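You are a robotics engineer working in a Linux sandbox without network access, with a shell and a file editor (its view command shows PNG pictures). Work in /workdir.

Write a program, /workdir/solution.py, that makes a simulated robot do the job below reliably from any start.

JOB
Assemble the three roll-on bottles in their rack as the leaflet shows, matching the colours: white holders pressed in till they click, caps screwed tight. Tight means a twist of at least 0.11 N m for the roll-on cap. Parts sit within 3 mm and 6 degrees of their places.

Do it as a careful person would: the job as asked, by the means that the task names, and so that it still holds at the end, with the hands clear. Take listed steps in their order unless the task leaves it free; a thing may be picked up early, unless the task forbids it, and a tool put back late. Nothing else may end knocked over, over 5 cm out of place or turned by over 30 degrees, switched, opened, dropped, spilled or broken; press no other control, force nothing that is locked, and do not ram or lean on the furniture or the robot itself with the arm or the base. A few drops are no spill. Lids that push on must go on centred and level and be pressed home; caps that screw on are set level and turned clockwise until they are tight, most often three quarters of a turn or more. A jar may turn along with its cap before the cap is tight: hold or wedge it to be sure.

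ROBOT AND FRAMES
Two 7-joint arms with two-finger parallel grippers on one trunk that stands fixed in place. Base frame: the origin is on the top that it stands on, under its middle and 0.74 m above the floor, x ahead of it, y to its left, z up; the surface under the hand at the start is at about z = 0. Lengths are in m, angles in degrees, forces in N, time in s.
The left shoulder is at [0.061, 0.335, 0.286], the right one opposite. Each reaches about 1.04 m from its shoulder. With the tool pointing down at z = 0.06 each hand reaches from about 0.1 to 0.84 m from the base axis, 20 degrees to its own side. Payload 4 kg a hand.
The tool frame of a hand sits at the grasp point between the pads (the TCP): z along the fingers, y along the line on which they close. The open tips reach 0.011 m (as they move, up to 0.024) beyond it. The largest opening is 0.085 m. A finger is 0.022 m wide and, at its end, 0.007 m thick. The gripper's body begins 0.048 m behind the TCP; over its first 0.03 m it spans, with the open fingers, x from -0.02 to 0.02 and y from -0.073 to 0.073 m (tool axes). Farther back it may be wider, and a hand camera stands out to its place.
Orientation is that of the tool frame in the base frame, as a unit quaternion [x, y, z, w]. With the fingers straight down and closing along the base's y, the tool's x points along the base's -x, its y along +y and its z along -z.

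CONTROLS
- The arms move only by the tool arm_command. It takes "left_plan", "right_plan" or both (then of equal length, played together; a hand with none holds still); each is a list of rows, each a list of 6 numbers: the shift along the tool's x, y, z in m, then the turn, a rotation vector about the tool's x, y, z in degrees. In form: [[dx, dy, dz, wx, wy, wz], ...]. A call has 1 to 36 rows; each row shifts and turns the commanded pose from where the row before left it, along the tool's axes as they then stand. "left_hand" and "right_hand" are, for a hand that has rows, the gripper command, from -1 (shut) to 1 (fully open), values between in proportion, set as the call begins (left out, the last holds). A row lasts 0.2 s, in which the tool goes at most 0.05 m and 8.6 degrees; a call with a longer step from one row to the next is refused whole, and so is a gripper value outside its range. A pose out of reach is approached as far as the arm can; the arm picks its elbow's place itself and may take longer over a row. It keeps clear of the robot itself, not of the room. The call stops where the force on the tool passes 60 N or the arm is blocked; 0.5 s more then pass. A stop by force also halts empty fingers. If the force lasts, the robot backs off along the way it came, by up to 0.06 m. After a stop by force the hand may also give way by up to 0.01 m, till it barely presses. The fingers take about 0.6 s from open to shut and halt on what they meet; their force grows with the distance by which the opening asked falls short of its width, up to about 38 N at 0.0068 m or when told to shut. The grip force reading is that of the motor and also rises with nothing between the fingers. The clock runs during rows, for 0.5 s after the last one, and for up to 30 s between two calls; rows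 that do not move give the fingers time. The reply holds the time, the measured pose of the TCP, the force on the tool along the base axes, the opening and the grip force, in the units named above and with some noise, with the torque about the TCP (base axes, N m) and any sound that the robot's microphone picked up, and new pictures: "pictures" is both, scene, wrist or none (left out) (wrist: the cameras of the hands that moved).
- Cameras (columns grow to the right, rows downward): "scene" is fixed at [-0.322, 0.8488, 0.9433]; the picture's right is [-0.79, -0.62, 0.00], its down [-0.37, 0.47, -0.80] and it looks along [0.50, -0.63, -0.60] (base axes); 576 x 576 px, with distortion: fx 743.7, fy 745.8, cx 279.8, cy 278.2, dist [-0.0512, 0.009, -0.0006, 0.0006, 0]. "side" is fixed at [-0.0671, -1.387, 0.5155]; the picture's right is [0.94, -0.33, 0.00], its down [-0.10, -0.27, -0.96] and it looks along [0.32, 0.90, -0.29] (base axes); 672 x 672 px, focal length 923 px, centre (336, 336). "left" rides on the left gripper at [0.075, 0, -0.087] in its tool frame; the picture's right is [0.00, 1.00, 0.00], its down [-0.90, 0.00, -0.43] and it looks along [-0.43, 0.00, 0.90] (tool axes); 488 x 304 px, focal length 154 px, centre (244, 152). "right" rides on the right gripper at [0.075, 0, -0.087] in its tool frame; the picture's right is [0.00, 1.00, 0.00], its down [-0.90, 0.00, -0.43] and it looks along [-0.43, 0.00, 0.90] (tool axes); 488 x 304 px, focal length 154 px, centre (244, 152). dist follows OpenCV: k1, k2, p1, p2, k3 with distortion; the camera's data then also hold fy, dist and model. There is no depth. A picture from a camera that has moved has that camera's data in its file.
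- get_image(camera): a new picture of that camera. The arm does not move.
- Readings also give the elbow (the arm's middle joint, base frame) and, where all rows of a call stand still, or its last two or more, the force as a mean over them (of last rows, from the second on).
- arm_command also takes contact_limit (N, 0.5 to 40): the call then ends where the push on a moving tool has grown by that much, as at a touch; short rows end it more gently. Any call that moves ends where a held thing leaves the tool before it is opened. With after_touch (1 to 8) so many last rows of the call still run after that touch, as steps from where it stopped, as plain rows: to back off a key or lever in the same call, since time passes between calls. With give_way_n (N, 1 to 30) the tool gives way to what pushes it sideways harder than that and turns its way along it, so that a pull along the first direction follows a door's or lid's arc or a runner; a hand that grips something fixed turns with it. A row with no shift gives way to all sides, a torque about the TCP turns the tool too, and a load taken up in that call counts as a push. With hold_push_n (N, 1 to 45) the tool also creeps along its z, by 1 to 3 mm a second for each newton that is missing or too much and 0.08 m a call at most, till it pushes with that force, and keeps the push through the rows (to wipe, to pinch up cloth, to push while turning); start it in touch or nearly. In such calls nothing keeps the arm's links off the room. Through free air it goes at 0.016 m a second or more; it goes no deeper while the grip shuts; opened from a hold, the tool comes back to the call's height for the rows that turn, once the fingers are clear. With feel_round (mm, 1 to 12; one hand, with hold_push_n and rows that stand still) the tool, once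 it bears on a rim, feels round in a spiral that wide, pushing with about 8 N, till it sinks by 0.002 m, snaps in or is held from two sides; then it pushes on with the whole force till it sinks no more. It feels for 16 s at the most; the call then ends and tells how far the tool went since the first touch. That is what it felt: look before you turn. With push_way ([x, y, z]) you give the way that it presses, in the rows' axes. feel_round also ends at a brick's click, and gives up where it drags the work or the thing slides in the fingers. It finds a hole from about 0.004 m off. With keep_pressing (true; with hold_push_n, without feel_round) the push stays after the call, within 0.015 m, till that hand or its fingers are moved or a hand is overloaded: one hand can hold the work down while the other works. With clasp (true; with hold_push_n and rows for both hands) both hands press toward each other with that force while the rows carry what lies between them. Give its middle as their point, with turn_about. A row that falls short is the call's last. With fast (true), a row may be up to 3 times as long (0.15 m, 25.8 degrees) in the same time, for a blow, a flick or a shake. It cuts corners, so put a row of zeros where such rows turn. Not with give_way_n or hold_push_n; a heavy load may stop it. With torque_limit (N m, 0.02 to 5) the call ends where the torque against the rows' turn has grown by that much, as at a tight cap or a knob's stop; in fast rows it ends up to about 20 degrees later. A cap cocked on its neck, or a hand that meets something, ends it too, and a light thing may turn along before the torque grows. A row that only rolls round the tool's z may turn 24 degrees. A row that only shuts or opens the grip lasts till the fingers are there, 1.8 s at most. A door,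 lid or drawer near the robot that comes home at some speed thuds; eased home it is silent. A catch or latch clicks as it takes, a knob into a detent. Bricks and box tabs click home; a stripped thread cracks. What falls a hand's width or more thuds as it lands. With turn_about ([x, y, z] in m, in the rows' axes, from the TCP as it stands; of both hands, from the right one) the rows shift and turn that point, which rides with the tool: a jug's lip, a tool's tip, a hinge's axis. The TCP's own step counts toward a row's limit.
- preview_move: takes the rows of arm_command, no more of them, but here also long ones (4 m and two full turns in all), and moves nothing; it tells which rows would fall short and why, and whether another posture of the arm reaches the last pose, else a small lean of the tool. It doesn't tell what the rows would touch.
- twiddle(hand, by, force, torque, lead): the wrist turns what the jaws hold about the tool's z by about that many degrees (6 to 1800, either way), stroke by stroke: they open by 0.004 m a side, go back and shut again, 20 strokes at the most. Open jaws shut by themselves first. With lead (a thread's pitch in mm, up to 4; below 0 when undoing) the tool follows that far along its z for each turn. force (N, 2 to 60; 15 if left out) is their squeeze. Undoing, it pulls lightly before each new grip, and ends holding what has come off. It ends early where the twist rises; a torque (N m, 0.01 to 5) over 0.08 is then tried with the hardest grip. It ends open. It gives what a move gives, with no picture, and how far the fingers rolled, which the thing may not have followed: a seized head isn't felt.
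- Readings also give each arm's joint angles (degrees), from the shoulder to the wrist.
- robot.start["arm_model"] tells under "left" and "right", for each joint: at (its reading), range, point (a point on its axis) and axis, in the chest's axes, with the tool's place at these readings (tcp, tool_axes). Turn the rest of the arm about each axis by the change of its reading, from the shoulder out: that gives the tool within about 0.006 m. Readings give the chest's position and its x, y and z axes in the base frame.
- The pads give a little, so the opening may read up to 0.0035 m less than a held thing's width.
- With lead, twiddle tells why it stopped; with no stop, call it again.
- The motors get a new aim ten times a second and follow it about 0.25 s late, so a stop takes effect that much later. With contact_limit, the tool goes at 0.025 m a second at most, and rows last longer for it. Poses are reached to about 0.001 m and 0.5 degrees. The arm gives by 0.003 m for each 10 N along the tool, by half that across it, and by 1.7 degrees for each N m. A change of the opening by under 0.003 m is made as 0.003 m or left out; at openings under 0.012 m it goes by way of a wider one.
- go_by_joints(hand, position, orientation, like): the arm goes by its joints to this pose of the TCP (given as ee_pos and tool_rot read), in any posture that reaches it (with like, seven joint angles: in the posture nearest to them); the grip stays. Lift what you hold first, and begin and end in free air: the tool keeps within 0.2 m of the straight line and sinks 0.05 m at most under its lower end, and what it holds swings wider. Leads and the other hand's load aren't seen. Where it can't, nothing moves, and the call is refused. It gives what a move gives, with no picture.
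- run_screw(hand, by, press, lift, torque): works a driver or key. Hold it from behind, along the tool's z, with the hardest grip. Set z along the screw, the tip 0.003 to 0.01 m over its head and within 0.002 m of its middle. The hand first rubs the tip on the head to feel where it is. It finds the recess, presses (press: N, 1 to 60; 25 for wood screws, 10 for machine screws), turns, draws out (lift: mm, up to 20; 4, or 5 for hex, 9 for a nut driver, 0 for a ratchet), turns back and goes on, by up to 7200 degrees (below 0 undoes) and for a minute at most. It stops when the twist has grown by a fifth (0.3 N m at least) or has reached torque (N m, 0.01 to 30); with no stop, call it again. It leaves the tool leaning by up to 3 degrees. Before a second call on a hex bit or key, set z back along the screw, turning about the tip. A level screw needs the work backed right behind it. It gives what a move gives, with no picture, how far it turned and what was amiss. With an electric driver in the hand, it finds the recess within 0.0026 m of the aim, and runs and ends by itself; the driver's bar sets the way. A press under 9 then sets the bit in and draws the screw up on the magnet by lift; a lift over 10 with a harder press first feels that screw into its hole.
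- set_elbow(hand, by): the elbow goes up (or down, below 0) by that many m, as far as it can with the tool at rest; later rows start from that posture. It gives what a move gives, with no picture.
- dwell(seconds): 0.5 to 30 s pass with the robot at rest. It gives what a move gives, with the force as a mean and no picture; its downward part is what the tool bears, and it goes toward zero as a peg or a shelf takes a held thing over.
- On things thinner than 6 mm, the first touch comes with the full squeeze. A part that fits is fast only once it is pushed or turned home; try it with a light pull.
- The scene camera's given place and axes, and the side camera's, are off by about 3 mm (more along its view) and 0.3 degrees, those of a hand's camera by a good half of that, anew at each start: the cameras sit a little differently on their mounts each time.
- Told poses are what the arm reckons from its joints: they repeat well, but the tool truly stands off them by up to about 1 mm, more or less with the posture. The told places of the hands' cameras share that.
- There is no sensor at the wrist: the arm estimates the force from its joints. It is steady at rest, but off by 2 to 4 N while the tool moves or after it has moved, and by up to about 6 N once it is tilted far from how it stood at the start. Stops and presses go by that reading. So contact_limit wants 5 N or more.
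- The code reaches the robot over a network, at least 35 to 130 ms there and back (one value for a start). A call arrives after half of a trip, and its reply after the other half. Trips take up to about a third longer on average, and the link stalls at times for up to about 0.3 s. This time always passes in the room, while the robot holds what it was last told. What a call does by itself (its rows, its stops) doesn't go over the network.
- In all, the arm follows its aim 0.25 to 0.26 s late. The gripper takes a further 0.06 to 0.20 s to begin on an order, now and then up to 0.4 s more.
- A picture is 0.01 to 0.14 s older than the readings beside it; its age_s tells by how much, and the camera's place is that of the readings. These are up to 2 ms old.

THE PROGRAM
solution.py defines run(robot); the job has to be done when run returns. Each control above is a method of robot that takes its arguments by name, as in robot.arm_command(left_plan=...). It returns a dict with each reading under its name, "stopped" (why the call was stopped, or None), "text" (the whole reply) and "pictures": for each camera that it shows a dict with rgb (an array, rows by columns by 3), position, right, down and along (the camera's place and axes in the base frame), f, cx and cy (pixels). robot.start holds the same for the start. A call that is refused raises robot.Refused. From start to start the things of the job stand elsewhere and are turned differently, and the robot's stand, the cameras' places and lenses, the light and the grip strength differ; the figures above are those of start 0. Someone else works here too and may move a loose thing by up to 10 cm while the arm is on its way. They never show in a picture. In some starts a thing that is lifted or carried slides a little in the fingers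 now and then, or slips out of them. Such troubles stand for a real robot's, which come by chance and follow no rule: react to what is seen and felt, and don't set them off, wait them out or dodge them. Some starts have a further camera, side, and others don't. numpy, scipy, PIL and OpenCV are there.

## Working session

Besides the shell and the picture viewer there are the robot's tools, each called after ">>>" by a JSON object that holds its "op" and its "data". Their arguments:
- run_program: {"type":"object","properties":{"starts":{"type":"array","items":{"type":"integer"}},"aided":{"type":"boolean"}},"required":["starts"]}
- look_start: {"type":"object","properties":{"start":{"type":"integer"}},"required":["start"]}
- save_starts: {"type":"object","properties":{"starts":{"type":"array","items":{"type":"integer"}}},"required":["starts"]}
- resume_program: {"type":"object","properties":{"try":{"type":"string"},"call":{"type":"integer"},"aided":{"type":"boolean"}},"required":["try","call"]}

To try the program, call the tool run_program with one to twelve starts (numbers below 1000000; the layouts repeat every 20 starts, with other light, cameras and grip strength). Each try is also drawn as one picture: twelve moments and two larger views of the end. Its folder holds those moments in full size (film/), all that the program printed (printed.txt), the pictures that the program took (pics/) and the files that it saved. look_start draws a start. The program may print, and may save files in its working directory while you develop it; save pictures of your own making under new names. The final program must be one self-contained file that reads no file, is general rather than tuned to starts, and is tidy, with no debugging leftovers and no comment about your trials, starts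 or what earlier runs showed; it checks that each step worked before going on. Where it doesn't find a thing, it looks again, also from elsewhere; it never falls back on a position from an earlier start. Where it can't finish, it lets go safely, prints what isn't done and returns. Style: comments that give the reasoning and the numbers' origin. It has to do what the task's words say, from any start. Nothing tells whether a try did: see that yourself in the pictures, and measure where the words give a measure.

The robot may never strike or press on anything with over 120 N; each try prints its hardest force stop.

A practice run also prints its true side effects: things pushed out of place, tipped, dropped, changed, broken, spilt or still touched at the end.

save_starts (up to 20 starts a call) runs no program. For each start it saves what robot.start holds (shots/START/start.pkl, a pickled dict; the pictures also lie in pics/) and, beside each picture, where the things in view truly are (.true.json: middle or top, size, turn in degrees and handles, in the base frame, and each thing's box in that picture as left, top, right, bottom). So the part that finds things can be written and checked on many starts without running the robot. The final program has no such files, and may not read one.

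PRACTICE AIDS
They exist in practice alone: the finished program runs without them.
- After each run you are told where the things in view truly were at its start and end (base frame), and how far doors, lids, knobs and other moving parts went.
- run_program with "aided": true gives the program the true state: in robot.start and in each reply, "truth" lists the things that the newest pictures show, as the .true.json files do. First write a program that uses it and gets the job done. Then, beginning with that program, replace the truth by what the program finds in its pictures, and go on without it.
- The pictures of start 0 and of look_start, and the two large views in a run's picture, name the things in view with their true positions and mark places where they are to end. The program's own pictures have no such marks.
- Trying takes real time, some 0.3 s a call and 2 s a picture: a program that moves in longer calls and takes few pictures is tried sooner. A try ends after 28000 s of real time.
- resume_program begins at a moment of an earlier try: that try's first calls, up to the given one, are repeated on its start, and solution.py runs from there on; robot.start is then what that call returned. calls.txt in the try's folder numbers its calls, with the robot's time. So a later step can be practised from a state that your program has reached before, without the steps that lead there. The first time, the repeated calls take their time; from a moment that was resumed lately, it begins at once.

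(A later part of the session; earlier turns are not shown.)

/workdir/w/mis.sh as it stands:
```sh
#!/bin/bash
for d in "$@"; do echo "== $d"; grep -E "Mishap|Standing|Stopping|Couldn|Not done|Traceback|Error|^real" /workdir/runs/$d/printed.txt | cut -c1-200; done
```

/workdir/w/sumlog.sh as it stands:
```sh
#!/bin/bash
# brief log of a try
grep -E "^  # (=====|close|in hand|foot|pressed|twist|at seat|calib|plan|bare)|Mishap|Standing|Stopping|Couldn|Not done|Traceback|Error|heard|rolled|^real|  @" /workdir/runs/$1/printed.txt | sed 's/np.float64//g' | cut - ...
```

>>> {"op": "run_program", "data": {"starts": [5,3,6,8], "aided": true}}

```text
start 5: the program ran to its end; ended at 1023 s after 503 calls; force stops 0; side effects: none; picture: runs/018_start5/film.png
truly, at the start (base frame, m): capping rack middle [0.178, 0.035, 0.015], turned -93.0 degrees; roll-on bottle middle [0.388, 0.443, 0.04], turned -99.0 degrees; roller ball middle [0.236, -0.306, 0.013], turned -91.0 degrees; roll-on bottle middle [0.377, 0.372, 0.04], turned -99.0 degrees; roller ball middle [0.239, -0.163, 0.013], turned -91.0 degrees; roll-on bottle middle [0.399, 0.514, 0.04], turned -99.0 degrees; roller ball middle [0.237, -0.234, 0.013], turned -91.0 degrees; ball holder middle [0.281, 0.533, 0.015], turned -99.0 degrees; roll-on cap middle [0.359, -0.165, 0.023], turned -91.0 degrees; ball holder middle [0.269, 0.462, 0.015], turned -99.0 degrees; roll-on cap middle [0.357, -0.237, 0.023], turned -91.0 degrees; ball holder middle [0.258, 0.391, 0.015], turned -99.0 degrees; roll-on cap middle [0.355, -0.309, 0.023], turned -91.0 degrees; second roll-on tray middle [0.297, -0.236, 0.006], turned -91.0 degrees; first roll-on tray middle [0.329, 0.453, 0.006], turned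 -99.0 degrees; roll-on leaflet middle [0.567, -0.316, 0.133], turned -90.0 degrees
truly, at the end (base frame, m): capping rack middle [0.178, 0.035, 0.015], turned -93.0 degrees; roll-on bottle middle [0.19, 0.101, 0.045], turned 85.0 degrees; roller ball middle [0.19, 0.101, 0.089], turned 2.0 degrees; roll-on bottle middle [0.186, 0.035, 0.045], turned 175.0 degrees; roller ball middle [0.186, 0.035, 0.089], turned 18.0 degrees; roll-on bottle middle [0.184, -0.032, 0.045], turned 177.0 degrees; roller ball middle [0.237, -0.234, 0.013], turned -91.0 degrees; ball holder middle [0.391, 0.238, 0.01], turned 165.0 degrees; roll-on cap middle [0.19, 0.101, 0.084], turned -156.0 degrees; ball holder middle [0.19, 0.101, 0.081], turned 76.0 degrees; roll-on cap middle [0.186, 0.035, 0.084], turned -156.0 degrees; ball holder middle [0.186, 0.035, 0.081], turned 91.0 degrees; roll-on cap middle [0.355, -0.309, 0.023], turned -91.0 degrees; first roll-on tray middle [0.329, 0.453, 0.006], turned -99.0 degrees; roll-on leaflet middle [0.567, -0.316, 0.133], turned -90.0 degrees; second roll-on tray middle [0.297, -0.236, 0.006], turned -91.0 degrees
0.2 w30.7 g41.1 F[0.3, 1.2, 0.9] T0.04 q[ 72  22   1 111   0  48  76] 
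      958.2 r [185.5  35.  156.1] h147.2 l0.2 w30.7 g41.4 F[0.3, 0.3, 2.1] T0.01 q[ 71  21   1 111  -1  48  77] 
  @ roll-on cap [0.186, 0.034, 0.136] tool [-1.  -0.5 20.1] tilt 0 yaw 26.0
    [view 130 right]
  # in hand [-1.0116  0.0112] 0.66
  # rack [0.0813 0.2506 0.    ] 0.1 1.0 209
      959.3 r [185.6  35.7 140.9] h147.2 l0.2 w30.7 g40.7 F[-1.4, -0.4, 1.8] T0.07 q[ 71  23   0 112   0  45  77] 
      960.3 r [185.1  35.  137.2] h147.2 l0.2 w30.7 g41.2 F[-0.8, -0.3, 2.6] T0.08 q[ 71  23   0 112   0  44  77] 
      961.3 r [185.1  35.3 134.8] h147.3 l0.5 w30.7 g41.0 F[0.1, 0.3, 1.2] T0.06 q[ 72  24   1 113   0  43  76] 
  # lined up [-0.0566 -0.1974  0.4018]
      963.3 r [185.2  35.  108.7] h147.2 l0.2 w30.7 g42.1 F[-1.3, 0.6, 2.5] T0.09 q[ 71  26   0 115   0  39  76] stopped in row 1 (right hand): the force on the tool changed by as much as was asked; the commanded pose now lies on the row's line, as far along as the tool got
  # foot 0.07030180831458742
      964.8 r [185.5  35.4 108.3] h117.1 l0.2 w30.7 g41.0 F[-0.3, -1.0, 3.7] T0.06 q[ 76  26   7 115  -5  39  52] 
      1008.8 r [185.2  35.1 103.6] h15.7 l0.4 w46.6 g0.1 F[-1.1, -0.1, 0.2] T0.13 q[ 82  28  16 115 -11  39 -44] fingers rolled: 506.0 | strokes: 5 | stopped: the twist at the wrist rose to the torque asked for
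      1010.6 r [185.2  35.1 103.6] h15.7 l0.4 w30.7 g41.4 F[-1.3, 0.1, 0.5] T0.13 q[ 82  28  16 115 -11  39 -44] 
      1012.0 r [185.4  35.2 103.7] h14.1 l0.3 w30.7 g41.1 F[-0.4, -0.9, 1.0] T0.61 q[ 83  28  16 115 -11  39 -45] 
      1013.7 r [185.4  35.2 103.6] h13.1 l0.3 w43.7 g0.1 F[-0.2, -0.6, 0.6] T0.14 q[ 83  28  16 115 -12  39 -46] 
  # twist 0.47
      1014.9 r [185.2  35.5 142. ] h13.1 l0.3 w43.7 g0.0 F[-0.9, 0.1, -0.4] T0.03 q[ 84  23  17 112  -9  46 -48] 
    [view 131 right]
  # rack [-0.1231  0.4245  0.    ] -0.18 0.95 18
  # at seat cap [([-0.2, 0.2, -0.7], 0.64), ([0.5, 0.5, 0.4], 0.65), ([0.6, 0.8, 9.9], 0.22)]
      1016.0 r [184.7  35.  200.1] h13.1 l0.3 w43.7 g0.0 F[-0.8, 0.8, 0.1] T-0.07 q[ 85  18  18 107  -6  56 -51] 
      1021.5 r [ 300.  -430.3  360.2] h19.8 l0.3 w43.7 g0.1 F[0.4, 0.4, 1.8] T-0.01 q[-22  -7   1 103   0  84  42] 
      1023.2 r [ 300.  -430.1  360.1] h20.1 l0.2 w85.1 g0.0 F[-0.7, -0.3, -0.7] T0.04 q[-21  -7   1 103   0  84  43] 
Not done: the holder for the violet pocket.
Not done: the ball for the violet pocket.
Not done: the cap for the violet pocket.
real 1584 cpu 80

start 3: the program ran to its end; ended at 991 s after 473 calls; force stops 0; side effects: none; picture: runs/018_start3/film.png
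truly, at the start (base frame, m): capping rack middle [0.173, 0.017, 0.015], turned -60.0 degrees; roll-on bottle middle [0.411, 0.336, 0.04], turned -76.0 degrees; roller ball middle [0.24, -0.415, 0.013], turned -91.0 degrees; roll-on bottle middle [0.429, 0.266, 0.04], turned -76.0 degrees; roller ball middle [0.243, -0.271, 0.013], turned -91.0 degrees; roll-on bottle middle [0.394, 0.406, 0.04], turned -76.0 degrees; roller ball middle [0.241, -0.343, 0.013], turned -91.0 degrees; ball holder middle [0.278, 0.377, 0.015], turned -76.0 degrees; roll-on cap middle [0.363, -0.273, 0.023], turned -91.0 degrees; ball holder middle [0.295, 0.307, 0.015], turned -76.0 degrees; roll-on cap middle [0.361, -0.345, 0.023], turned -91.0 degrees; ball holder middle [0.312, 0.238, 0.015], turned -76.0 degrees; roll-on cap middle [0.36, -0.417, 0.023], turned -91.0 degrees; roll-on leaflet middle [0.568, -0.4, 0.133], turned -91.0 degrees; second roll-on tray middle [0.301, -0.344, 0.006], turned -91.0 degrees; first roll-on tray middle [0.353, 0.322, 0.006], turned -76.0 degrees
truly, at the end (base frame, m): capping rack middle [0.174, 0.017, 0.015], turned -61.0 degrees; roll-on bottle middle [0.148, 0.079, 0.045], turned -153.0 degrees; roller ball middle [0.148, 0.079, 0.089], turned 84.0 degrees; roll-on bottle middle [0.181, 0.021, 0.045], turned -153.0 degrees; roller ball middle [0.181, 0.021, 0.089], turned 1.0 degrees; roll-on bottle middle [0.213, -0.036, 0.045], turned -153.0 degrees; roller ball middle [0.213, -0.036, 0.089], turned 102.0 degrees; ball holder middle [0.213, -0.036, 0.081], turned 111.0 degrees; roll-on cap middle [0.148, 0.079, 0.084], turned -153.0 degrees; ball holder middle [0.148, 0.079, 0.081], turned 150.0 degrees; roll-on cap middle [0.181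, 0.021, 0.084], turned -139.0 degrees; ball holder middle [0.181, 0.021, 0.081], turned 175.0 degrees; roll-on cap middle [0.213, -0.036, 0.084], turned -94.0 degrees; second roll-on tray middle [0.301, -0.344, 0.006], turned -91.0 degrees; first roll-on tray middle [0.353, 0.322, 0.006], turned -76.0 degrees; roll-on leaflet middle [0.568, -0.4, 0.133], turned -91.0 degrees
     920.7 r [ 359.4 -416.4  156.3] h-29.5 l0.3 w30.8 g32.8 F[1.1, -0.4, -1.0] T-0.08 q[-14  13   3 124  -1  43 -13] 
      926.6 r [213.6 -35.9 155.6] h149.9 l0.2 w30.8 g33.3 F[1.7, -0.1, 0.0] T-0.07 q[ 64  16   2 120  -1  44  88] 
      927.7 r [213.  -34.9 156.5] h149.9 l0.1 w30.8 g32.9 F[1.0, -0.1, -0.4] T-0.08 q[ 64  16   2 120  -1  44  88] 
  @ roll-on cap [0.212, -0.035, 0.137] tool [ 0.8 -0.6 19.5] tilt 0 yaw 89.0
    [view 115 right]
  # in hand [-0.5767  0.5465] 0.78
  # rack [-0.1164 -0.0883  0.    ] -0.6 1.0 242
      928.8 r [212.3 -36.  140.2] h149.4 l0.4 w30.8 g33.3 F[1.5, 0.1, 0.7] T0.06 q[ 63  17   2 122  -1  41  88] 
      929.7 r [213.  -35.5 137. ] h149.4 l0.2 w30.8 g33.2 F[0.6, 0.4, -0.3] T0.02 q[ 64  18   2 122  -1  40  88] 
      930.7 r [213.1 -35.7 134.2] h149.4 l0.2 w30.8 g33.1 F[1.0, 1.2, 0.3] T0.01 q[ 64  18   2 122  -1  40  88] 
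  # lined up [0.457  0.2926 0.1997]
      932.7 r [212.4 -36.  108.1] h149.4 l0.2 w30.8 g33.6 F[2.0, 0.0, 2.2] T0.05 q[ 63  22   1 124  -1  34  88] stopped in row 1 (right hand): the force on the tool changed by as much as was asked; the commanded pose now lies on the row's line, as far along as the tool got
  # foot 0.07009972753132619
      934.2 r [212.7 -36.2 107.8] h119.3 l0.1 w30.8 g32.9 F[2.2, 0.3, 4.0] T0.0 q[ 69  21   8 125  -5  34  63] 
      977.9 r [212.3 -37.1 103.8] h14.3 l0.5 w46.4 g0.1 F[1.8, 0.2, 0.1] T0.19 q[ 75  22  17 126 -12  33 -36] fingers rolled: 517.0 | strokes: 5 | stopped: the twist at the wrist rose to the torque asked for
      979.6 r [212.4 -37.1 103.8] h14.3 l0.5 w30.5 g33.8 F[1.8, 0.0, 0.5] T0.19 q[ 75  22  17 126 -12  34 -36] 
      981.0 r [212.5 -36.9 103.8] h12.2 l0.4 w30.5 g34.6 F[1.8, 0.5, 0.2] T0.59 q[ 76  22  17 126 -12  34 -38] 
      982.7 r [212.5 -36.9 103.8] h11.7 l0.4 w43.2 g0.0 F[1.5, -0.5, 0.0] T0.18 q[ 76  22  18 126 -12  34 -38] 
  # twist 0.41
      983.9 r [212.3 -36.5 142.1] h11.7 l0.4 w43.2 g0.0 F[1.3, 0.4, -0.7] T-0.08 q[ 78  17  19 123  -9  41 -41] 
    [view 116 right]
  # rack [0. 0. 0.] 0.0 0.0 0
  # at seat cap [([-0.1, -0.3, -0.4], 0.64), ([0.5, -0.1, 0.5], 0.61), ([0.3, -0.8, 10.7], 0.2)]
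      984.9 r [212.1 -37.3 200.6] h11.8 l0.5 w43.2 g0.0 F[0.1, 0.6, -1.4] T-0.14 q[ 79  10  20 117  -5  53 -45] 
      990.2 r [ 300. -430.  360.] h19.7 l0.3 w43.2 g0.0 F[1.8, 1.8, -1.6] T-0.22 q[-18  -7   4 104   1  84  42] 
      991.3 r [ 300.  -429.8  360. ] h20.1 l0.1 w85.3 g0.0 F[1.2, 0.7, -1.2] T-0.18 q[-18  -7   4 103   0  84  42] 
real 1653 cpu 69

start 6: the program ran to its end; ended at 887 s after 421 calls; force stops 0; side effects: none; picture: runs/018_start6/film.png
truly, at the start (base frame, m): capping rack middle [0.17, 0.038, 0.015], turned 92.0 degrees; roll-on bottle middle [0.383, 0.348, 0.04], turned -93.0 degrees; roller ball middle [0.237, -0.356, 0.013], turned -90.0 degrees; roll-on bottle middle [0.38, 0.276, 0.04], turned -93.0 degrees; roller ball middle [0.236, -0.212, 0.013], turned -90.0 degrees; roll-on bottle middle [0.387, 0.42, 0.04], turned -93.0 degrees; roller ball middle [0.237, -0.284, 0.013], turned -90.0 degrees; ball holder middle [0.267, 0.426, 0.015], turned -93.0 degrees; roll-on cap middle [0.356, -0.212, 0.023], turned -90.0 degrees; ball holder middle [0.264, 0.354, 0.015], turned -93.0 degrees; roll-on cap middle [0.357, -0.284, 0.023], turned -90.0 degrees; ball holder middle [0.26, 0.282, 0.015], turned -93.0 degrees; roll-on cap middle [0.357, -0.356, 0.023], turned -90.0 degrees; roll-on leaflet middle [0.57, -0.359, 0.133], turned -89.0 degrees; first roll-on tray middle [0.324, 0.351, 0.006], turned -93.0 degrees; second roll-on tray middle [0.297, -0.284, 0.006], turned -90.0 degrees
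truly, at the end (base frame, m): capping rack middle [0.17, 0.037, 0.015], turned 92.0 degrees; roll-on bottle middle [0.164, -0.029, 0.045], turned -180.0 degrees; roller ball middle [0.165, -0.029, 0.089], turned -77.0 degrees; roll-on bottle middle [0.162, 0.037, 0.045], turned -180.0 degrees; roll-on bottle middle [0.159, 0.103, 0.045], turned -180.0 degrees; roller ball middle [0.159, 0.103, 0.089], turned -64.0 degrees; ball holder middle [0.162, 0.037, 0.081], turned -137.0 degrees; roll-on cap middle [0.164, -0.029, 0.084], turned 75.0 degrees; ball holder middle [0.164, -0.029, 0.081], turned -108.0 degrees; roll-on cap middle [0.162, 0.037, 0.084], turned 91.0 degrees; ball holder middle [0.159, 0.103, 0.081], turned -92.0 degrees; roll-on cap middle [0.159, 0.103, 0.084], turned 150.0 degrees; first roll-on tray middle [0.324, 0.351, 0.006], turned -93.0 degrees; second roll-on tray middle [0.297, -0.284, 0.006], turned -90.0 degrees; roll-on leaflet middle [0.57, -0.359, 0.133], turned -89.0 degrees
r [159.4 103.4 156. ] h32.4 l0.1 w30.8 g38.3 F[1.3, 1.2, 0.7] T0.13 q[ 76  28  -1 100   0  52 -45] 
      810.6 r [159.6 103.2 156. ] h32.3 l0.1 w30.8 g37.9 F[1.3, 1.2, 0.8] T0.14 q[ 76  28  -1 100   0  52 -45] 
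  @ roll-on cap [0.16, 0.104, 0.136] tool [ 0.8 -0.4 20. ] tilt 0 yaw -27.0
    [view 100 right]
  # in hand [-0.7792  0.9575] 0.84
  # rack [-0.0163  0.1086  0.    ] -0.03 1.0 182
      811.8 r [159.8 102.7 139.5] h32.3 l0.1 w30.8 g38.7 F[-0.1, -0.9, 2.1] T0.13 q[ 76  29  -1 102   0  49 -45] 
      812.7 r [159.8 103.  137. ] h32.3 l0.1 w30.8 g38.1 F[-0.2, 0.4, 1.7] T0.21 q[ 76  29  -1 102   0  49 -45] 
      813.7 r [160.  102.9 134.1] h32.3 l0.3 w30.8 g37.8 F[-1.1, 0.5, 0.0] T0.09 q[ 76  30  -1 101   0  49 -45] 
  # lined up [ 0.3682 -0.3383  0.1008]
      815.7 r [159.4 103.5 108.3] h32.3 l0.3 w30.8 g38.3 F[-1.4, 0.3, 2.1] T0.17 q[ 76  32  -1 103   1  45 -45] stopped in row 1 (right hand): the force on the tool changed by as much as was asked; the commanded pose now lies on the row's line, as far along as the tool got
  # foot 0.07030081313395704
      817.3 r [158.8 103.6 107.8] h2.1 l0.3 w30.8 g38.0 F[-1.0, 0.1, 2.7] T0.09 q[ 82  32   8 103  -5  45 -70] 
      870.4 r [158.3 102.9 104. ] h17.6 l0.4 w46.8 g0.0 F[-0.5, 1.1, -0.7] T0.07 q[ 76  33  -1 103   0  44 -60] fingers rolled: 500.0 | strokes: 6 | stopped: the twist at the wrist rose to the torque asked for
      872.2 r [158.3 102.9 104. ] h17.6 l0.3 w30.8 g38.7 F[-0.6, 1.1, -0.6] T0.07 q[ 76  33  -1 103   0  44 -60] 
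      873.6 r [158.3 102.8 104. ] h15.1 l0.4 w30.8 g38.3 F[-0.6, 0.1, 0.3] T0.16 q[ 77  33   0 103   0  44 -62] 
      874.9 r [158.3 102.9 104. ] h13.2 l0.3 w30.8 g39.0 F[-1.2, 0.1, 0.4] T0.45 q[ 77  33   0 104  -1  44 -63] 
      876.7 r [158.3 102.8 104. ] h12.7 l0.5 w43.5 g0.1 F[-1.4, 0.2, 0.5] T0.19 q[ 77  33   0 104  -1  44 -64] 
  # twist 0.26
      877.9 r [158.6 102.6 142.3] h12.7 l0.3 w43.5 g0.0 F[-0.3, 0.4, -2.1] T-0.1 q[ 77  29   0 101  -1  50 -64] 
    [view 101 right]
  # rack [-0.1202 -0.1291  0.    ] 0.03 1.0 217
  # at seat cap [([-0.1, 0.0, -0.1], 0.73), ([0.3, 0.2, 0.6], 0.73), ([-0.3, -0.0, 10.9], 0.29)]
      879.2 r [158.  102.1 200.5] h12.7 l0.3 w43.5 g0.0 F[0.3, 0.4, -1.1] T0.0 q[ 77  24   0  96   0  60 -64] 
      885.3 r [ 299.7 -430.1  359.6] h19.9 l0.3 w43.5 g0.1 F[0.2, 2.1, -0.2] T0.19 q[-20  -7   3 103   0  84  42] 
      886.6 r [ 300.4 -429.4  360.1] h19.9 l0.2 w85.3 g0.0 F[0.0, 0.5, 0.5] T0.13 q[-20  -7   3 103   0  84  42] 
real 1483 cpu 45

start 8: the program ran to its end; ended at 970 s after 469 calls; force stops 0; side effects: none; picture: runs/018_start8/film.png
truly, at the start (base frame, m): capping rack middle [0.23, -0.108, 0.015], turned -1.0 degrees; roll-on bottle middle [0.439, 0.361, 0.04], turned -77.0 degrees; roller ball middle [0.287, -0.461, 0.013], turned -93.0 degrees; roll-on bottle middle [0.455, 0.291, 0.04], turned -77.0 degrees; roller ball middle [0.293, -0.317, 0.013], turned -93.0 degrees; roll-on bottle middle [0.423, 0.431, 0.04], turned -77.0 degrees; roller ball middle [0.29, -0.389, 0.013], turned -93.0 degrees; ball holder middle [0.306, 0.405, 0.015], turned -77.0 degrees; roll-on cap middle [0.413, -0.323, 0.023], turned -93.0 degrees; ball holder middle [0.322, 0.334, 0.015], turned -77.0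 degrees; roll-on cap middle [0.41, -0.395, 0.023], turned -93.0 degrees; ball holder middle [0.338, 0.264, 0.015], turned -77.0 degrees; roll-on cap middle [0.407, -0.467, 0.023], turned -93.0 degrees; roll-on leaflet middle [0.612, -0.383, 0.133], turned -89.0 degrees; second roll-on tray middle [0.35, -0.392, 0.006], turned -93.0 degrees; first roll-on tray middle [0.381, 0.348, 0.006], turned -77.0 degrees
truly, at the end (base frame, m): capping rack middle [0.23, -0.108, 0.015], turned -1.0 degrees; roll-on bottle middle [0.164, -0.099, 0.045], turned -93.0 degrees; roller ball middle [0.164, -0.1, 0.089], turned -70.0 degrees; roll-on bottle middle [0.23, -0.1, 0.045], turned -93.0 degrees; roller ball middle [0.23, -0.101, 0.09], turned -177.0 degrees; roll-on bottle middle [0.296, -0.101, 0.045], turned -93.0 degrees; roller ball middle [0.296, -0.102, 0.089], turned -33.0 degrees; ball holder middle [0.296, -0.101, 0.081], turned 174.0 degrees; roll-on cap middle [0.164, -0.099, 0.084], turned 23.0 degrees; ball holder middle [0.164, -0.099, 0.081], turned -168.0 degrees; roll-on cap middle [0.23, -0.1, 0.084], turned 84.0 degrees; ball holder middle [0.23, -0.1, 0.082], turned -157.0 degrees; roll-on cap middle [0.296, -0.101, 0.084], turned 84.0 degrees; second roll-on tray middle [0.35, -0.392, 0.006], turned -93.0 degrees; first roll-on tray middle [0.381, 0.348, 0.006], turned -77.0 degrees; roll-on leaflet middle [0.612, -0.383, 0.133], turned -89.0 degrees
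1   1  44 -76] 
      892.8 r [ 296.6 -101.2  155.7] h-31.2 l0.1 w30.8 g38.7 F[0.8, -0.1, -1.4] T-0.08 q[ 43  15  -1 121   1  44 -76] 
  @ roll-on cap [0.297, -0.101, 0.136] tool [ 0.2 -0.4 19.7] tilt 0 yaw -94.0
    [view 109 right]
  # in hand [-0.8028  0.1364] 0.77
  # rack [ 0.2943 -0.001   0.    ] -0.2 1.0 120
      893.9 r [ 296.1 -101.7  139.7] h-31.2 l0.1 w30.8 g38.6 F[-0.4, -1.6, 0.4] T-0.05 q[ 43  17  -1 122   1  41 -76] 
      894.8 r [ 296.6 -101.4  136.8] h-31.2 l0.1 w30.8 g38.4 F[0.6, -0.8, -0.4] T-0.02 q[ 43  18  -1 122   1  40 -76] 
      895.8 r [ 297.  -101.1  134. ] h-31.2 l0.1 w30.8 g38.6 F[-0.9, -0.6, -1.7] T-0.05 q[ 43  18  -1 122   1  40 -76] 
  # lined up [0.2168 0.439  0.1424]
      897.8 r [ 296.5 -101.4  107.8] h-31.2 l0.4 w30.8 g39.1 F[0.4, -1.1, 0.0] T0.01 q[ 43  21  -1 125   1  34 -76] stopped in row 1 (right hand): the force on the tool changed by as much as was asked; the commanded pose now lies on the row's line, as far along as the tool got
  # foot 0.06994241232760762
      899.4 r [ 296.7 -101.1  107.5] h-61.2 l0.1 w30.8 g38.6 F[-1.6, -0.8, 3.2] T0.11 q[  49   21    7  125   -5   34 -100] 
      952.8 r [ 296.6 -102.4  105. ] h-40.7 l0.3 w46.0 g0.0 F[0.9, -1.2, -1.2] T-0.01 q[ 63  22  24 126 -16  34 -68] fingers rolled: 493.0 | strokes: 6 | stopped: the twist at the wrist rose to the torque asked for
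      954.6 r [ 296.6 -102.4  105.1] h-40.7 l0.3 w31.2 g40.4 F[0.8, -1.3, -0.9] T0.0 q[ 63  22  24 126 -16  34 -68] 
      955.9 r [ 296.6 -102.2  105.1] h-43.2 l0.3 w31.2 g40.4 F[-0.3, -0.7, -1.5] T0.16 q[ 63  22  25 126 -16  34 -70] 
      957.3 r [ 296.5 -102.1  105.1] h-45.0 l0.2 w31.2 g39.9 F[-0.3, -1.4, -3.6] T0.49 q[ 64  22  25 126 -17  35 -71] 
      959.1 r [ 296.4 -102.1  105.1] h-45.8 l0.3 w44.0 g0.0 F[-0.7, -1.7, -3.2] T0.11 q[ 64  22  26 126 -17  35 -72] 
  # twist 0.38
      960.3 r [ 296.2 -102.4  141.6] h-45.8 l0.3 w44.0 g0.1 F[-0.9, -0.9, -1.6] T-0.24 q[ 66  18  28 123 -12  42 -76] 
    [view 110 right]
  # rack [ 0.0075 -0.1205  0.    ] 0.07 1.0 168
  # at seat cap [([-0.1, 0.5, -0.5], 0.59), ([0.3, -0.0, 0.5], 0.59), ([-0.2, 0.5, 11.9], 0.23)]
      961.4 r [ 296.7 -102.6  200.7] h-45.9 l0.4 w44.0 g0.1 F[0.6, -1.5, -3.1] T0.08 q[ 69  11  30 118  -6  53 -82] 
      968.4 r [ 300.2 -430.3  360. ] h19.8 l0.0 w44.0 g0.1 F[-0.6, -1.4, -1.8] T-0.08 q[-19  -7   3 103   0  84  42] 
      969.6 r [ 299.8 -430.1  359.7] h20.0 l0.1 w84.8 g0.0 F[0.9, -0.9, -2.4] T-0.06 q[-19  -7   3 103   0  84  42] 
real 1649 cpu 31
```

```bash
cd /workdir/w; ./mis.sh 018_start5 018_start3 018_start6 018_start8; ./sumlog.sh 018_start5 150 | sed -n 1,140p
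```

```text
== 018_start5
Mishap: the white holder slid in the fingers.
Mishap: the white holder slid in the fingers.
Couldn't put the white holder back: the left arm didn't get there (stopped (left hand): the held thing left the tool; the commanded pose is now the measured one).
Standing up the fallen white holder.
Mishap: the white holder is not where it was.
Standing up the fallen white holder.
Mishap: the white holder is not where it was.
Standing up the fallen white holder.
Mishap: the white holder is not where it was.
Standing up the fallen white holder.
Mishap: the white holder is not where it was.
Standing up the fallen white holder.
Mishap: the white holder is not where it was.
Mishap: the white holder slid in the fingers.
Not done: the holder for the violet pocket.
Not done: the ball for the violet pocket.
Not done: the cap for the violet pocket.
real 1584 cpu 80
== 018_start3
Mishap: the pink bottle slid in the fingers.
Mishap: the white holder slid in the fingers.
real 1653 cpu 69
== 018_start6
Mishap: the violet bottle slid in the fingers.
real 1483 cpu 45
== 018_start8
Mishap: the cap caught on the holder.
Mishap: the cap caught on the holder.
real 1649 cpu 31
  # calibration [0.1777 0.0355 0.    ] -92.84836067480032 1.0 [ 0.0016 -0.03   -0.1129] [ 0.0255  0.0871 -0.0422]
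  # calibration [0.1784 0.0351 0.    ] -92.70326336828151 1.0 [ 0.0018 -0.03   -0.1113] [ 0.2804 -0.0934 -0.1657]
  # ===== bottle pink
  # plan 1.1
  # close [0.3879 0.4429 0.005 ] [ 0.06   -1.2641  0.    ] 0.0 0.98
  @ roll-on bottle [0.388, 0.443, 0.04] tool [-0.   0.4 24.1] tilt 0 yaw -99.0
  # in hand [-0.1123  0.7964] 0.64
  @ roll-on bottle [0.189, 0.1, 0.153] tool [ 0.   0.1 24.7] tilt 0 yaw 87.0
  # in hand [-0.2388  0.7099] 0.74
  # foot 0.009800244177560431
  # at seat bottle [([0.3, -0.4, -0.5], 0.97), ([0.2, -1.1, 1.2], 0.98), ([-0.1, -1.6, 2.5], 0.96)]
  # ===== bottle green
  # plan 1.0
  # close [0.3763 0.3724 0.005 ] [-0.3056 -0.4829  0.    ] -0.4 0.93
  @ roll-on bottle [0.377, 0.372, 0.04] tool [ 0.1  0.6 24.1] tilt 0 yaw -99.0
  # in hand [0.0213 0.6223] 0.68
  @ roll-on bottle [0.187, 0.034, 0.152] tool [-0.2 -0.3 25. ] tilt 0 yaw 177.0
  # in hand [-0.5261  1.2474] 0.78
  # foot 0.010204654413790384
  # at seat bottle [([0.1, -0.1, -1.1], 0.81), ([0.0, -0.7, 0.4], 0.81), ([0.7, -0.3, 5.4], 0.33)]
  # ===== bottle violet
  # plan 1.0
  # close [0.399  0.5143 0.005 ] [0.152 0.023 0.   ] -2.1 0.76
  @ roll-on bottle [0.399, 0.514, 0.04] tool [ 0.1  0.1 24.4] tilt 0 yaw -99.0
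  # in hand [-0.0907 -0.608 ] 0.67
  @ roll-on bottle [0.184, -0.031, 0.152] tool [ 0.1  0.3 25. ] tilt 0 yaw 177.0
  # in hand [-0.489  -0.5079] 0.67
  @ roll-on bottle [0.154, 0.09, 0.158] tool [ 1.   0.5 24.9] tilt 0 yaw 177.0
  @ roll-on bottle [0.184, -0.032, 0.153] tool [ 0.7 -0.4 24.8] tilt 0 yaw 177.0
  # in hand [-0.4723 -0.4886] 0.69
  # foot 0.010100309015227502
  # at seat bottle [([0.5, -0.0, -1.4], 0.83), ([0.4, -0.7, 0.1], 0.84), ([0.3, -1.0, 1.5], 0.67)]
  # ===== holder pink
  # plan 5.4
  # close [0.2693 0.4624 0.005 ] [ 0.7799 -0.6811  0.    ] 0.0 0.97
  @ ball holder [0.27, 0.463, 0.015] tool [ 0.5  0.1 25.6] tilt 0 yaw -99.0
  # in hand [-1.0048  1.0349] 0.66
  @ ball holder [0.19, 0.101, 0.128] tool [ 0.3  0.1 25.7] tilt 0 yaw 78.0
  # in hand [1.0606 0.8159] 0.42
  # foot 0.07599450034130184
      240.1 l [187.5  98.8 106.2] h207.3 l5.1 w22.9 g41.9 F[0.7, 2.6, 14.5] T0.01 q[ 65  16  -2 136  12  30  75] heard: snap
  # pressed 15 0.1062 snap
  # at seat holder [([-0.5, -0.1, -0.4], 0.84), ([-1.0, -0.4, 0.7], 0.83), ([-0.2, -0.1, 11.3], 0.21)]
  # ===== holder green
  # plan 0.4
  # close [0.281  0.5332 0.005 ] [ 1.4324 -1.3551  0.    ] 0.0 0.97
  @ ball holder [0.281, 0.533, 0.015] tool [ 0.  -0.1 25.5] tilt 0 yaw -99.0
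  # in hand [-0.9804  0.0166] 0.72
  @ ball holder [0.187, 0.035, 0.128] tool [-0.2 -0.3 25.3] tilt 0 yaw 78.0
  # in hand [-5.036  -0.8263] 0.28
Mishap: the white holder slid in the fingers.
  @ ball holder [0.187, 0.035, 0.128] tool [-0.2 -0.3 25.3] tilt 0 yaw 78.0
  # ===== holder green
  # at seat holder [([0.3, -0.5, -1.1], 0.22), ([-0.8, 0.1, 1.4], 0.12), ([0.0, 0.0, 12.0], 0.0)]
  # plan 8.3
  # close [0.2585 0.3914 0.0053] [0.5165 0.0419 0.    ] 0.0 0.85
  @ ball holder [0.258, 0.391, 0.015] tool [-0.4 -0.2 25.8] tilt 0 yaw -99.0
  # in hand [-1.6363 -0.1393] 0.58
  @ ball holder [0.186, 0.035, 0.128] tool [ 0.2 -0.3 25.4] tilt 1 yaw 93.0
  # in hand [0.4961 0.0749] 0.43
  # foot 0.07645228605296622
      371.2 l [183.5  32.3 106.1] h207.1 l8.1 w22.6 g37.0 F[-0.8, 0.3, 14.9] T0.24 q[ 73  22  -2 125  15  35  65] heard: snap
  # pressed 15 0.1061 snap
  # at seat holder [([0.1, -0.5, 0.1], 0.83), ([-0.4, -0.8, 1.1], 0.84), ([0.1, -0.2, 11.6], 0.18)]
  # ===== holder violet
  # plan 0.4
  # close [0.2819 0.5333 0.0052] [ 0.2554 -0.4907  0.    ] 0.0 0.93
  @ ball holder [0.282, 0.534, 0.015] tool [-0.3 -0.1 25.3] tilt 0 yaw -99.0
  # in hand [-0.4593  0.4543] 0.78
  @ ball holder [0.183, -0.032, 0.129] tool [-0.1 -0.  24. ] tilt 0 yaw 79.0
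  # in hand [-4.0079 -0.6064] 0.29
Mishap: the white holder slid in the fingers.
  @ ball holder [0.183, -0.032, 0.129] tool [-0.1 -0.  24. ] tilt 0 yaw 79.0
      435.4 l [391.  251.5 179. ] h-44.8 l0.2 w13.3 g0.0 F[1.9, -2.4, 1.0] T0.1 q[ 13  14   0 117   0  49  32] heard: thud | stopped (left hand): the 
Couldn't put the white holder back: the left arm didn't get there (stopped (left hand): the held thing left the tool; the commanded pose is now the me
  # ===== holder violet
  # at seat holder [([0.1, -0.3, -1.1], 0.22), ([-0.2, 0.3, -0.2], 0.16), ([0.0, 0.0, 12.0], 0.0)]
Standing up the fallen white holder.
  # bare 0.96497864 106
  # plan 19.9
  # close [0.3894 0.2384 0.0254] [-2.543   0.5199  0.    ] 0.0 0.22
Mishap: the white holder is not where it was.
  # ===== holder violet
Standing up the fallen white holder.
  # bare 0.9620251 104
  # plan 19.9
  # close [0.3895 0.2388 0.0256] [-2.5025  1.039   0.    ] 0.0 0.23
Mishap: the white holder is not where it was.
  # ===== holder violet
Standing up the fallen white holder.
  # bare 0.96428937 106
  # plan 19.9
  # close [0.3892 0.2384 0.0254] [-2.8033  0.4612  0.    ] 0.0 0.18
Mishap: the white holder is not where it was.
  # ===== holder violet
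Standing up the fallen white holder.
  # bare 0.96005374 106
  # plan 19.9
  # close [0.3898 0.2397 0.0256] [-2.0877  2.0948  0.    ] 0.0 0.18
Mishap: the white holder is not where it was.
  # ===== holder violet
Standing up the fallen white holder.
  # bare 0.96005476 106
  # plan 19.9
  # close [0.3895 0.2383 0.0258] [-2.48    0.4503  0.    ] 0.0 0.2
Mishap: the white holder is not where it was.
  # ===== holder violet
  # plan 0.4
  # close [0.3924 0.2378 0.0007] [0.0846 0.6212 0.    ] 0.0 0.8
  @ ball holder [0.392, 0.238, 0.01] tool [-0.7 -0.4 25.7] tilt 0 yaw 167.0
  # in hand [-1.4907  0.3505] 0.84
  @ ball holder [0.184, -0.03, 0.129] tool [-0.5  0.1 23.7] tilt 1 yaw 42.0
  # in hand [-6.7652 -1.7851] 0.33
Mishap: the white holder slid in the fingers.
  @ ball holder [0.184, -0.03, 0.129] tool [-0.5  0.1 23.7] tilt 1 yaw 42.0
  # ===== ball pink
  # plan 17.3
  # close [ 0.2353 -0.3063  0.005 ] [-0.518  -0.9012  0.    ] 0.0 1.0
  @ roller ball [0.235, -0.307, 0.013] tool [ 5.   0.8 22.1] tilt 0 yaw -91.0
  # in hand [0.2861 0.2861] 0.9
  @ roller ball [0.19, 0.101, 0.127] tool [ 4.8  0.3 20.8] tilt 17 yaw 42.0
  # in hand [-0.5041 -0.5041] 0.98
  # foot 0.08571680031294343
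  # at seat ball [([-0.0, -0.7, -1.0], 0.92), ([-0.5, -0.4, 2.7], 0.74), ([-1.3, 0.1, 6.0], 0.6)]
  # ===== ball green
  # plan 5.3
  # close [ 0.2385 -0.1618  0.005 ] [-0.5444 -0.7639  0.    ] 0.0 1.0
  @ roller ball [0.239, -0.162, 0.013] tool [ 5.5  0.4 20.9] tilt 1 yaw -91.0
  # in hand [1.3102 1.3102] 0.98
  @ roller ball [0.185, 0.036, 0.125] tool [ 6.1  0.  21.7] tilt 5 yaw 11.0
  # in hand [0.7603 0.7603] 0.79
  # foot 0.08693744788343319
  # at seat ball [([0.7, -0.4, 0.3], 0.9), ([0.3, -0.0, 4.3], 0.68), ([-0.6, 0.5, 6.9], 0.63)]
  # ===== cap pink
  # plan 0.3
  # close [ 0.3589 -0.1645  0.005 ] [-0.5143  0.4843  0.    ] 0.0 1.0
  @ roll-on cap [0.359, -0.165, 0.023] tool [-0.3  0.3 20.5] tilt 0 yaw -91.0
  # in hand [ 1.424  -1.7636] 0.81
  @ roll-on cap [0.19, 0.101, 0.136] tool [-1.4  0.5 21.3] tilt 0 yaw 26.0
  # in hand [ 0.0314 -2.3035] 0.6
```

```bash
cd /workdir/w; for s in 5 3 6 8; do echo == $s; grep -E "\[view|in hand|=====|Mishap|  @" /workdir/runs/018_start$s/printed.txt | awk '/=====/{k=$3" "$4} /\[view/{v=$2} /@/{t=$0} /in hand/{sub(/.*tool/,"",t); print k, v, $0, t}' | grep -E "holder|bottle" | cut -c1-120; done
```

```text
== 5
bottle pink 14   # in hand [-0.1123  0.7964] 0.64  [-0.   0.4 24.1] tilt 0 yaw -99.0
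bottle pink 15   # in hand [-0.2388  0.7099] 0.74  [ 0.   0.1 24.7] tilt 0 yaw 87.0
bottle green 20   # in hand [0.0213 0.6223] 0.68  [ 0.1  0.6 24.1] tilt 0 yaw -99.0
bottle green 21   # in hand [-0.5261  1.2474] 0.78  [-0.2 -0.3 25. ] tilt 0 yaw 177.0
bottle violet 26   # in hand [-0.0907 -0.608 ] 0.67  [ 0.1  0.1 24.4] tilt 0 yaw -99.0
bottle violet 27   # in hand [-0.489  -0.5079] 0.67  [ 0.1  0.3 25. ] tilt 0 yaw 177.0
bottle violet 29   # in hand [-0.4723 -0.4886] 0.69  [ 0.7 -0.4 24.8] tilt 0 yaw 177.0
holder pink 34   # in hand [-1.0048  1.0349] 0.66  [ 0.5  0.1 25.6] tilt 0 yaw -99.0
holder pink 35   # in hand [1.0606 0.8159] 0.42  [ 0.3  0.1 25.7] tilt 0 yaw 78.0
holder green 40   # in hand [-0.9804  0.0166] 0.72  [ 0.  -0.1 25.5] tilt 0 yaw -99.0
holder green 41   # in hand [-5.036  -0.8263] 0.28  [-0.2 -0.3 25.3] tilt 0 yaw 78.0
holder green 51   # in hand [-1.6363 -0.1393] 0.58  [-0.4 -0.2 25.8] tilt 0 yaw -99.0
holder green 52   # in hand [0.4961 0.0749] 0.43  [ 0.2 -0.3 25.4] tilt 1 yaw 93.0
holder violet 59   # in hand [-0.4593  0.4543] 0.78  [-0.3 -0.1 25.3] tilt 0 yaw -99.0
holder violet 60   # in hand [-4.0079 -0.6064] 0.29  [-0.1 -0.  24. ] tilt 0 yaw 79.0
holder violet 105   # in hand [-1.4907  0.3505] 0.84  [-0.7 -0.4 25.7] tilt 0 yaw 167.0
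holder violet 106   # in hand [-6.7652 -1.7851] 0.33  [-0.5  0.1 23.7] tilt 1 yaw 42.0
== 3
bottle pink 14   # in hand [-0.5126 -0.4663] 0.72  [ 0.6  0.2 23.9] tilt 0 yaw -76.0
bottle pink 15   # in hand [2.3    4.7856] 0.44  [-0.3 -0.1 31.2] tilt 1 yaw -150.0
bottle pink 25   # in hand [-0.3299 -0.2316] 0.76  [ 0.5  0.6 24.2] tilt 0 yaw -76.0
bottle pink 26   # in hand [-1.2069 -0.5676] 0.75  [-0.6  0.1 24.2] tilt 0 yaw -151.0
bottle green 33   # in hand [-0.5548  0.1311] 0.77  [-0.6  1.1 23.9] tilt 0 yaw -76.0
bottle green 34   # in hand [-0.6501  0.4994] 0.71  [-0.6  0.3 24.2] tilt 0 yaw -151.0
bottle violet 41   # in hand [-0.4604 -0.3095] 0.75  [-0.9  0.6 24.6] tilt 0 yaw -76.0
bottle violet 42   # in hand [-0.9624  0.4787] 0.76  [ 0.1  0.7 25.1] tilt 0 yaw -151.0
bottle violet 44   # in hand [-0.8357  0.4907] 0.76  [-0.6  1.  25.3] tilt 0 yaw -151.0
holder pink 51   # in hand [-1.3351 -0.1848] 0.74  [-0.2  0.7 25.8] tilt 0 yaw -76.0
holder pink 52   # in hand [-3.5705 -1.9801] 0.46  [-0.2 -0.2 23.1] tilt 1 yaw 152.0
holder green 59   # in hand [-1.0796  0.1719] 0.87  [-1.4  1.2 25.7] tilt 0 yaw -76.0
holder green 60   # in hand [-1.2886 -0.1886] 0.43  [-1.3  0.2 26.3] tilt 0 yaw 179.0
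holder violet 67   # in hand [-1.6664  0.2511] 0.74  [-0.4  0.5 25.6] tilt 0 yaw -76.0
holder violet 68   # in hand [0.8419 0.2338] 0.41  [-0.4  0.5 24.6] tilt 0 yaw 134.0
holder violet 78   # in hand [-1.1963  0.3632] 0.67  [-1.3  0.9 25.6] tilt 0 yaw -76.0
holder violet 79   # in hand [-0.798  -0.0103] 0.42  [ 0.2  0.5 25.2] tilt 1 yaw 111.0
== 6
bottle pink 14   # in hand [-0.3692  1.1618] 0.73  [-0.7 -0.3 23.6] tilt 0 yaw -93.0
bottle pink 15   # in hand [-0.5239  1.0565] 0.69  [-0.6 -0.1 23.8] tilt 0 yaw -178.0
bottle green 20   # in hand [-0.2245 -0.521 ] 0.7  [ 0.2  0.2 23.9] tilt 0 yaw -93.0
bottle green 21   # in hand [-0.59   -0.5726] 0.71  [ 0.4  0.  24.1] tilt 0 yaw -178.0
bottle violet 26   # in hand [-0.3776 -0.5518] 0.67  [ 0.8  0.2 24.4] tilt 0 yaw -93.0
bottle violet 27   # in hand [0.7584 4.0391] 0.65  [ 0.4  0.  29. ] tilt 1 yaw -178.0
bottle violet 37   # in hand [-0.0922 -0.07  ] 0.69  [ 0.2 -0.  23.6] tilt 0 yaw -93.0
bottle violet 38   # in hand [-0.2746 -0.0465] 0.69  [ 0.4 -0.2 24.1] tilt 0 yaw -178.0
holder pink 45   # in hand [-2.5998 -1.1089] 0.67  [-1.4  0.1 24.1] tilt 0 yaw -93.0
holder pink 46   # in hand [-2.6358 -1.2176] 0.64  [-0.8 -0.3 24.2] tilt 0 yaw -106.0
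holder green 53   # in hand [-1.2679  0.0648] 0.75  [-0.5 -0.  25.1] tilt 0 yaw -93.0
holder green 54   # in hand [-1.3183  0.1277] 0.5  [-1.2 -0.5 25.1] tilt 0 yaw -135.0
holder violet 61   # in hand [-1.5274 -0.356 ] 0.78  [-0.3  0.1 24.9] tilt 0 yaw -93.0
holder violet 62   # in hand [-1.54   -0.3342] 0.48  [-0.9 -0.3 24.4] tilt 0 yaw -91.0
== 8
bottle pink 14   # in hand [-0.5751  0.2042] 0.73  [-0.2  1.2 24. ] tilt 0 yaw -78.0
bottle pink 15   # in hand [-0.9967 -0.6959] 0.74  [-1.1  0.8 24.8] tilt 1 yaw -92.0
bottle green 20   # in hand [-0.2237  0.3352] 0.71  [-0.8  0.6 23.7] tilt 0 yaw -77.0
bottle green 21   # in hand [-0.6616  0.3739] 0.78  [-0.1 -0.8 24.4] tilt 1 yaw -91.0
bottle violet 26   # in hand [-0.2991  0.7085] 0.7  [-0.2  0.  24.1] tilt 0 yaw -77.0
bottle violet 27   # in hand [-0.5376  0.6764] 0.74  [-0.3 -0.7 24.5] tilt 0 yaw -91.0
bottle violet 29   # in hand [-0.6733  0.6839] 0.73  [ 0.6 -0.6 24.4] tilt 0 yaw -91.0
holder pink 34   # in hand [-1.7229 -0.3701] 0.85  [-0.9  0.5 24.8] tilt 0 yaw -77.0
holder pink 35   # in hand [-2.9687 -0.6888] 0.48  [-0.6  0.3 24.5] tilt 0 yaw -168.0
holder green 40   # in hand [-0.7778  0.3213] 0.82  [-0.7  0.3 24.9] tilt 0 yaw -77.0
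holder green 41   # in hand [-2.1043 -0.014 ] 0.47  [-0.8  0.7 25.1] tilt 0 yaw -153.0
holder violet 46   # in hand [-1.2983  0.0239] 0.73  [-1.5  0.4 24.7] tilt 0 yaw -77.0
holder violet 47   # in hand [-2.7923 -0.3281] 0.48  [-0.6  0.5 24.8] tilt 0 yaw 177.0
```

```bash
cd /workdir/w; grep -n -E "Mishap" /workdir/runs/018_start8/printed.txt; awk '/===== cap green/{f=1} /===== cap violet/{f=0} f' /workdir/runs/018_start8/printed.txt | grep -v "^  # all" | cut -c1-150 | sed -n 8,100p
```

```text
441:Mishap: the cap caught on the holder.
502:Mishap: the cap caught on the holder.
      737.8 r [ 393.9 -420.6  149.9] h239.5 l0.3 w84.8 g0.1 F[1.7, -0.3, -2.3] T0.07 q[ -14   18    1  118    0   44 -105] 
      739.0 r [ 395.5 -420.3  149.9] h239.6 l0.3 w40.0 g0.1 F[0.0, 0.1, -1.1] T0.0 q[ -16   18   -1  118    0   44 -105] 
    [view 97 right]
      750.4 r [ 404.5 -365.3  150.2] h99.5 l0.2 w40.0 g0.1 F[1.1, -0.8, -1.5] T0.0 q[ -7  18  -1 118   0  44 105] 
      751.6 r [ 405.4 -364.6  149.9] h99.5 l0.2 w40.0 g0.0 F[0.0, -1.5, -1.7] T0.01 q[ -7  18  -1 118   0  44 105] 
    [view 98 right]
  # plan 0.8
      760.0 r [ 409.6 -394.8  142.2] h-29.9 l0.2 w40.0 g0.1 F[0.3, -1.4, -1.3] T0.09 q[-10  20   1 118  -1  43 -18] 
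      761.4 r [ 410.5 -395.1   90.8] h-29.9 l0.2 w49.2 g0.1 F[0.8, 0.8, -1.6] T0.02 q[ -9  26   2 121  -1  33 -18] 
    [view 99 right]
  # close [ 0.4097 -0.3947  0.0051] [-0.3708  0.1991  0.    ] 0.0 1.0
      762.2 r [ 409.7 -394.9   73.2] h-29.9 l0.2 w49.2 g0.0 F[0.2, -0.5, -2.3] T-0.05 q[-10  28   2 122  -1  30 -18] 
      764.1 r [ 409.9 -394.3   42.9] h-30.4 l0.2 w49.2 g0.1 F[2.2, -0.2, -0.3] T0.03 q[-10  33   2 123  -2  24 -18] 
      765.8 r [ 410.  -394.2   43.1] h-30.4 l0.2 w30.8 g39.0 F[2.2, -0.2, -0.1] T0.04 q[-10  33   2 123  -2  24 -18] 
  @ roll-on cap [0.41, -0.395, 0.023] tool [ 0.4  0.7 20.1] tilt 0 yaw -93.0
    [view 100 right]
  # in hand [ 0.1311 -0.6672] 0.76
      767.3 r [ 409.9 -394.6  156.1] h-30.4 l0.2 w30.8 g39.3 F[-0.6, -0.3, -0.8] T0.05 q[ -9  18   2 116  -1  46 -19] 
      771.3 r [ 230.2 -100.6  155.8] h-31.0 l0.4 w30.8 g39.1 F[0.6, -2.5, -1.7] T0.06 q[ 52  10  -1 128   0  42 -84] 
      772.5 r [ 231.2 -100.3  155.5] h-31.1 l0.2 w30.8 g39.1 F[0.0, -1.4, -1.4] T-0.04 q[ 52  11  -1 127   0  42 -84] 
  @ roll-on cap [0.231, -0.1, 0.136] tool [-0.3 -0.2 19.5] tilt 0 yaw -93.0
    [view 101 right]
  # in hand [-0.1161 -0.447 ] 0.74
  # rack [0.0782 0.0504 0.    ] -0.09 1.0 191
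      773.6 r [ 230.8 -100.3  140.6] h-31.0 l0.2 w30.8 g39.4 F[0.6, -1.5, -1.5] T0.02 q[ 52  13  -1 129   0  39 -84] 
      774.6 r [ 231.1 -100.3  137.2] h-31.1 l0.2 w30.8 g39.2 F[2.3, -0.8, -3.8] T-0.01 q[ 52  13  -1 129   0  38 -84] 
      775.6 r [ 231.1 -100.2  134. ] h-31.1 l0.2 w30.8 g38.7 F[1.3, 0.6, -2.6] T-0.06 q[ 52  14  -1 130   0  37 -84] 
  # lined up [0.3453 0.1237 0.0292]
      777.6 r [ 230.5 -100.5  108.1] h-31.6 l0.3 w30.8 g38.9 F[-0.4, -0.7, 1.2] T-0.02 q[ 52  17  -1 132   0  31 -85] stopped in row 1 (right hand): t
  # foot 0.07012919492493681
      779.1 r [230.3 -99.8 107.7] h-61.2 l0.3 w30.8 g39.3 F[-0.4, -0.5, 5.7] T0.18 q[  59   17    7  132   -4   31 -110] 
      834.6 r [ 229.9 -100.5  106.4] h17.1 l0.7 w46.4 g0.1 F[0.0, -0.5, -2.6] T-0.02 q[ 56  17   3 132  -1  30 -36] fingers rolled: 499.0 | strokes: 6
      836.2 r [ 229.9 -100.5  106.5] h17.1 l0.7 w30.8 g40.0 F[0.0, -0.4, -2.6] T-0.02 q[ 56  17   3 132  -1  30 -36] 
      837.6 r [ 230.  -100.6  106.5] h14.9 l0.7 w30.8 g39.9 F[1.3, 0.1, -2.0] T-0.02 q[ 57  17   4 132  -1  30 -38] 
      839.0 r [ 229.8 -100.4  106.5] h12.9 l0.6 w30.8 g39.9 F[-0.2, 1.1, -3.2] T0.17 q[ 57  17   4 132  -1  30 -39] 
      840.3 r [ 229.5 -100.3  106.5] h10.9 l0.5 w30.8 g39.9 F[-0.8, 0.8, -2.2] T0.58 q[ 58  17   5 132  -2  30 -41] 
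      841.9 r [ 230.  -100.2  106.7] h9.6 l0.9 w44.4 g0.0 F[1.2, 0.8, -1.1] T0.02 q[ 58  17   5 132  -1  30 -43] 
  # twist 0.5599999999999999
      843.1 r [ 230.1 -100.3  142.3] h9.6 l0.9 w44.4 g0.0 F[1.4, 2.1, -2.8] T-0.02 q[ 59  12   6 129   0  39 -43] 
    [view 102 right]
  # rack [-0.3448  0.3069  0.    ] 0.09 1.0 110
  # at seat cap [([-0.1, 0.1, -0.4], 0.6), ([0.3, 0.2, 0.7], 0.59), ([0.0, 0.1, 9.7], 0.37)]
```

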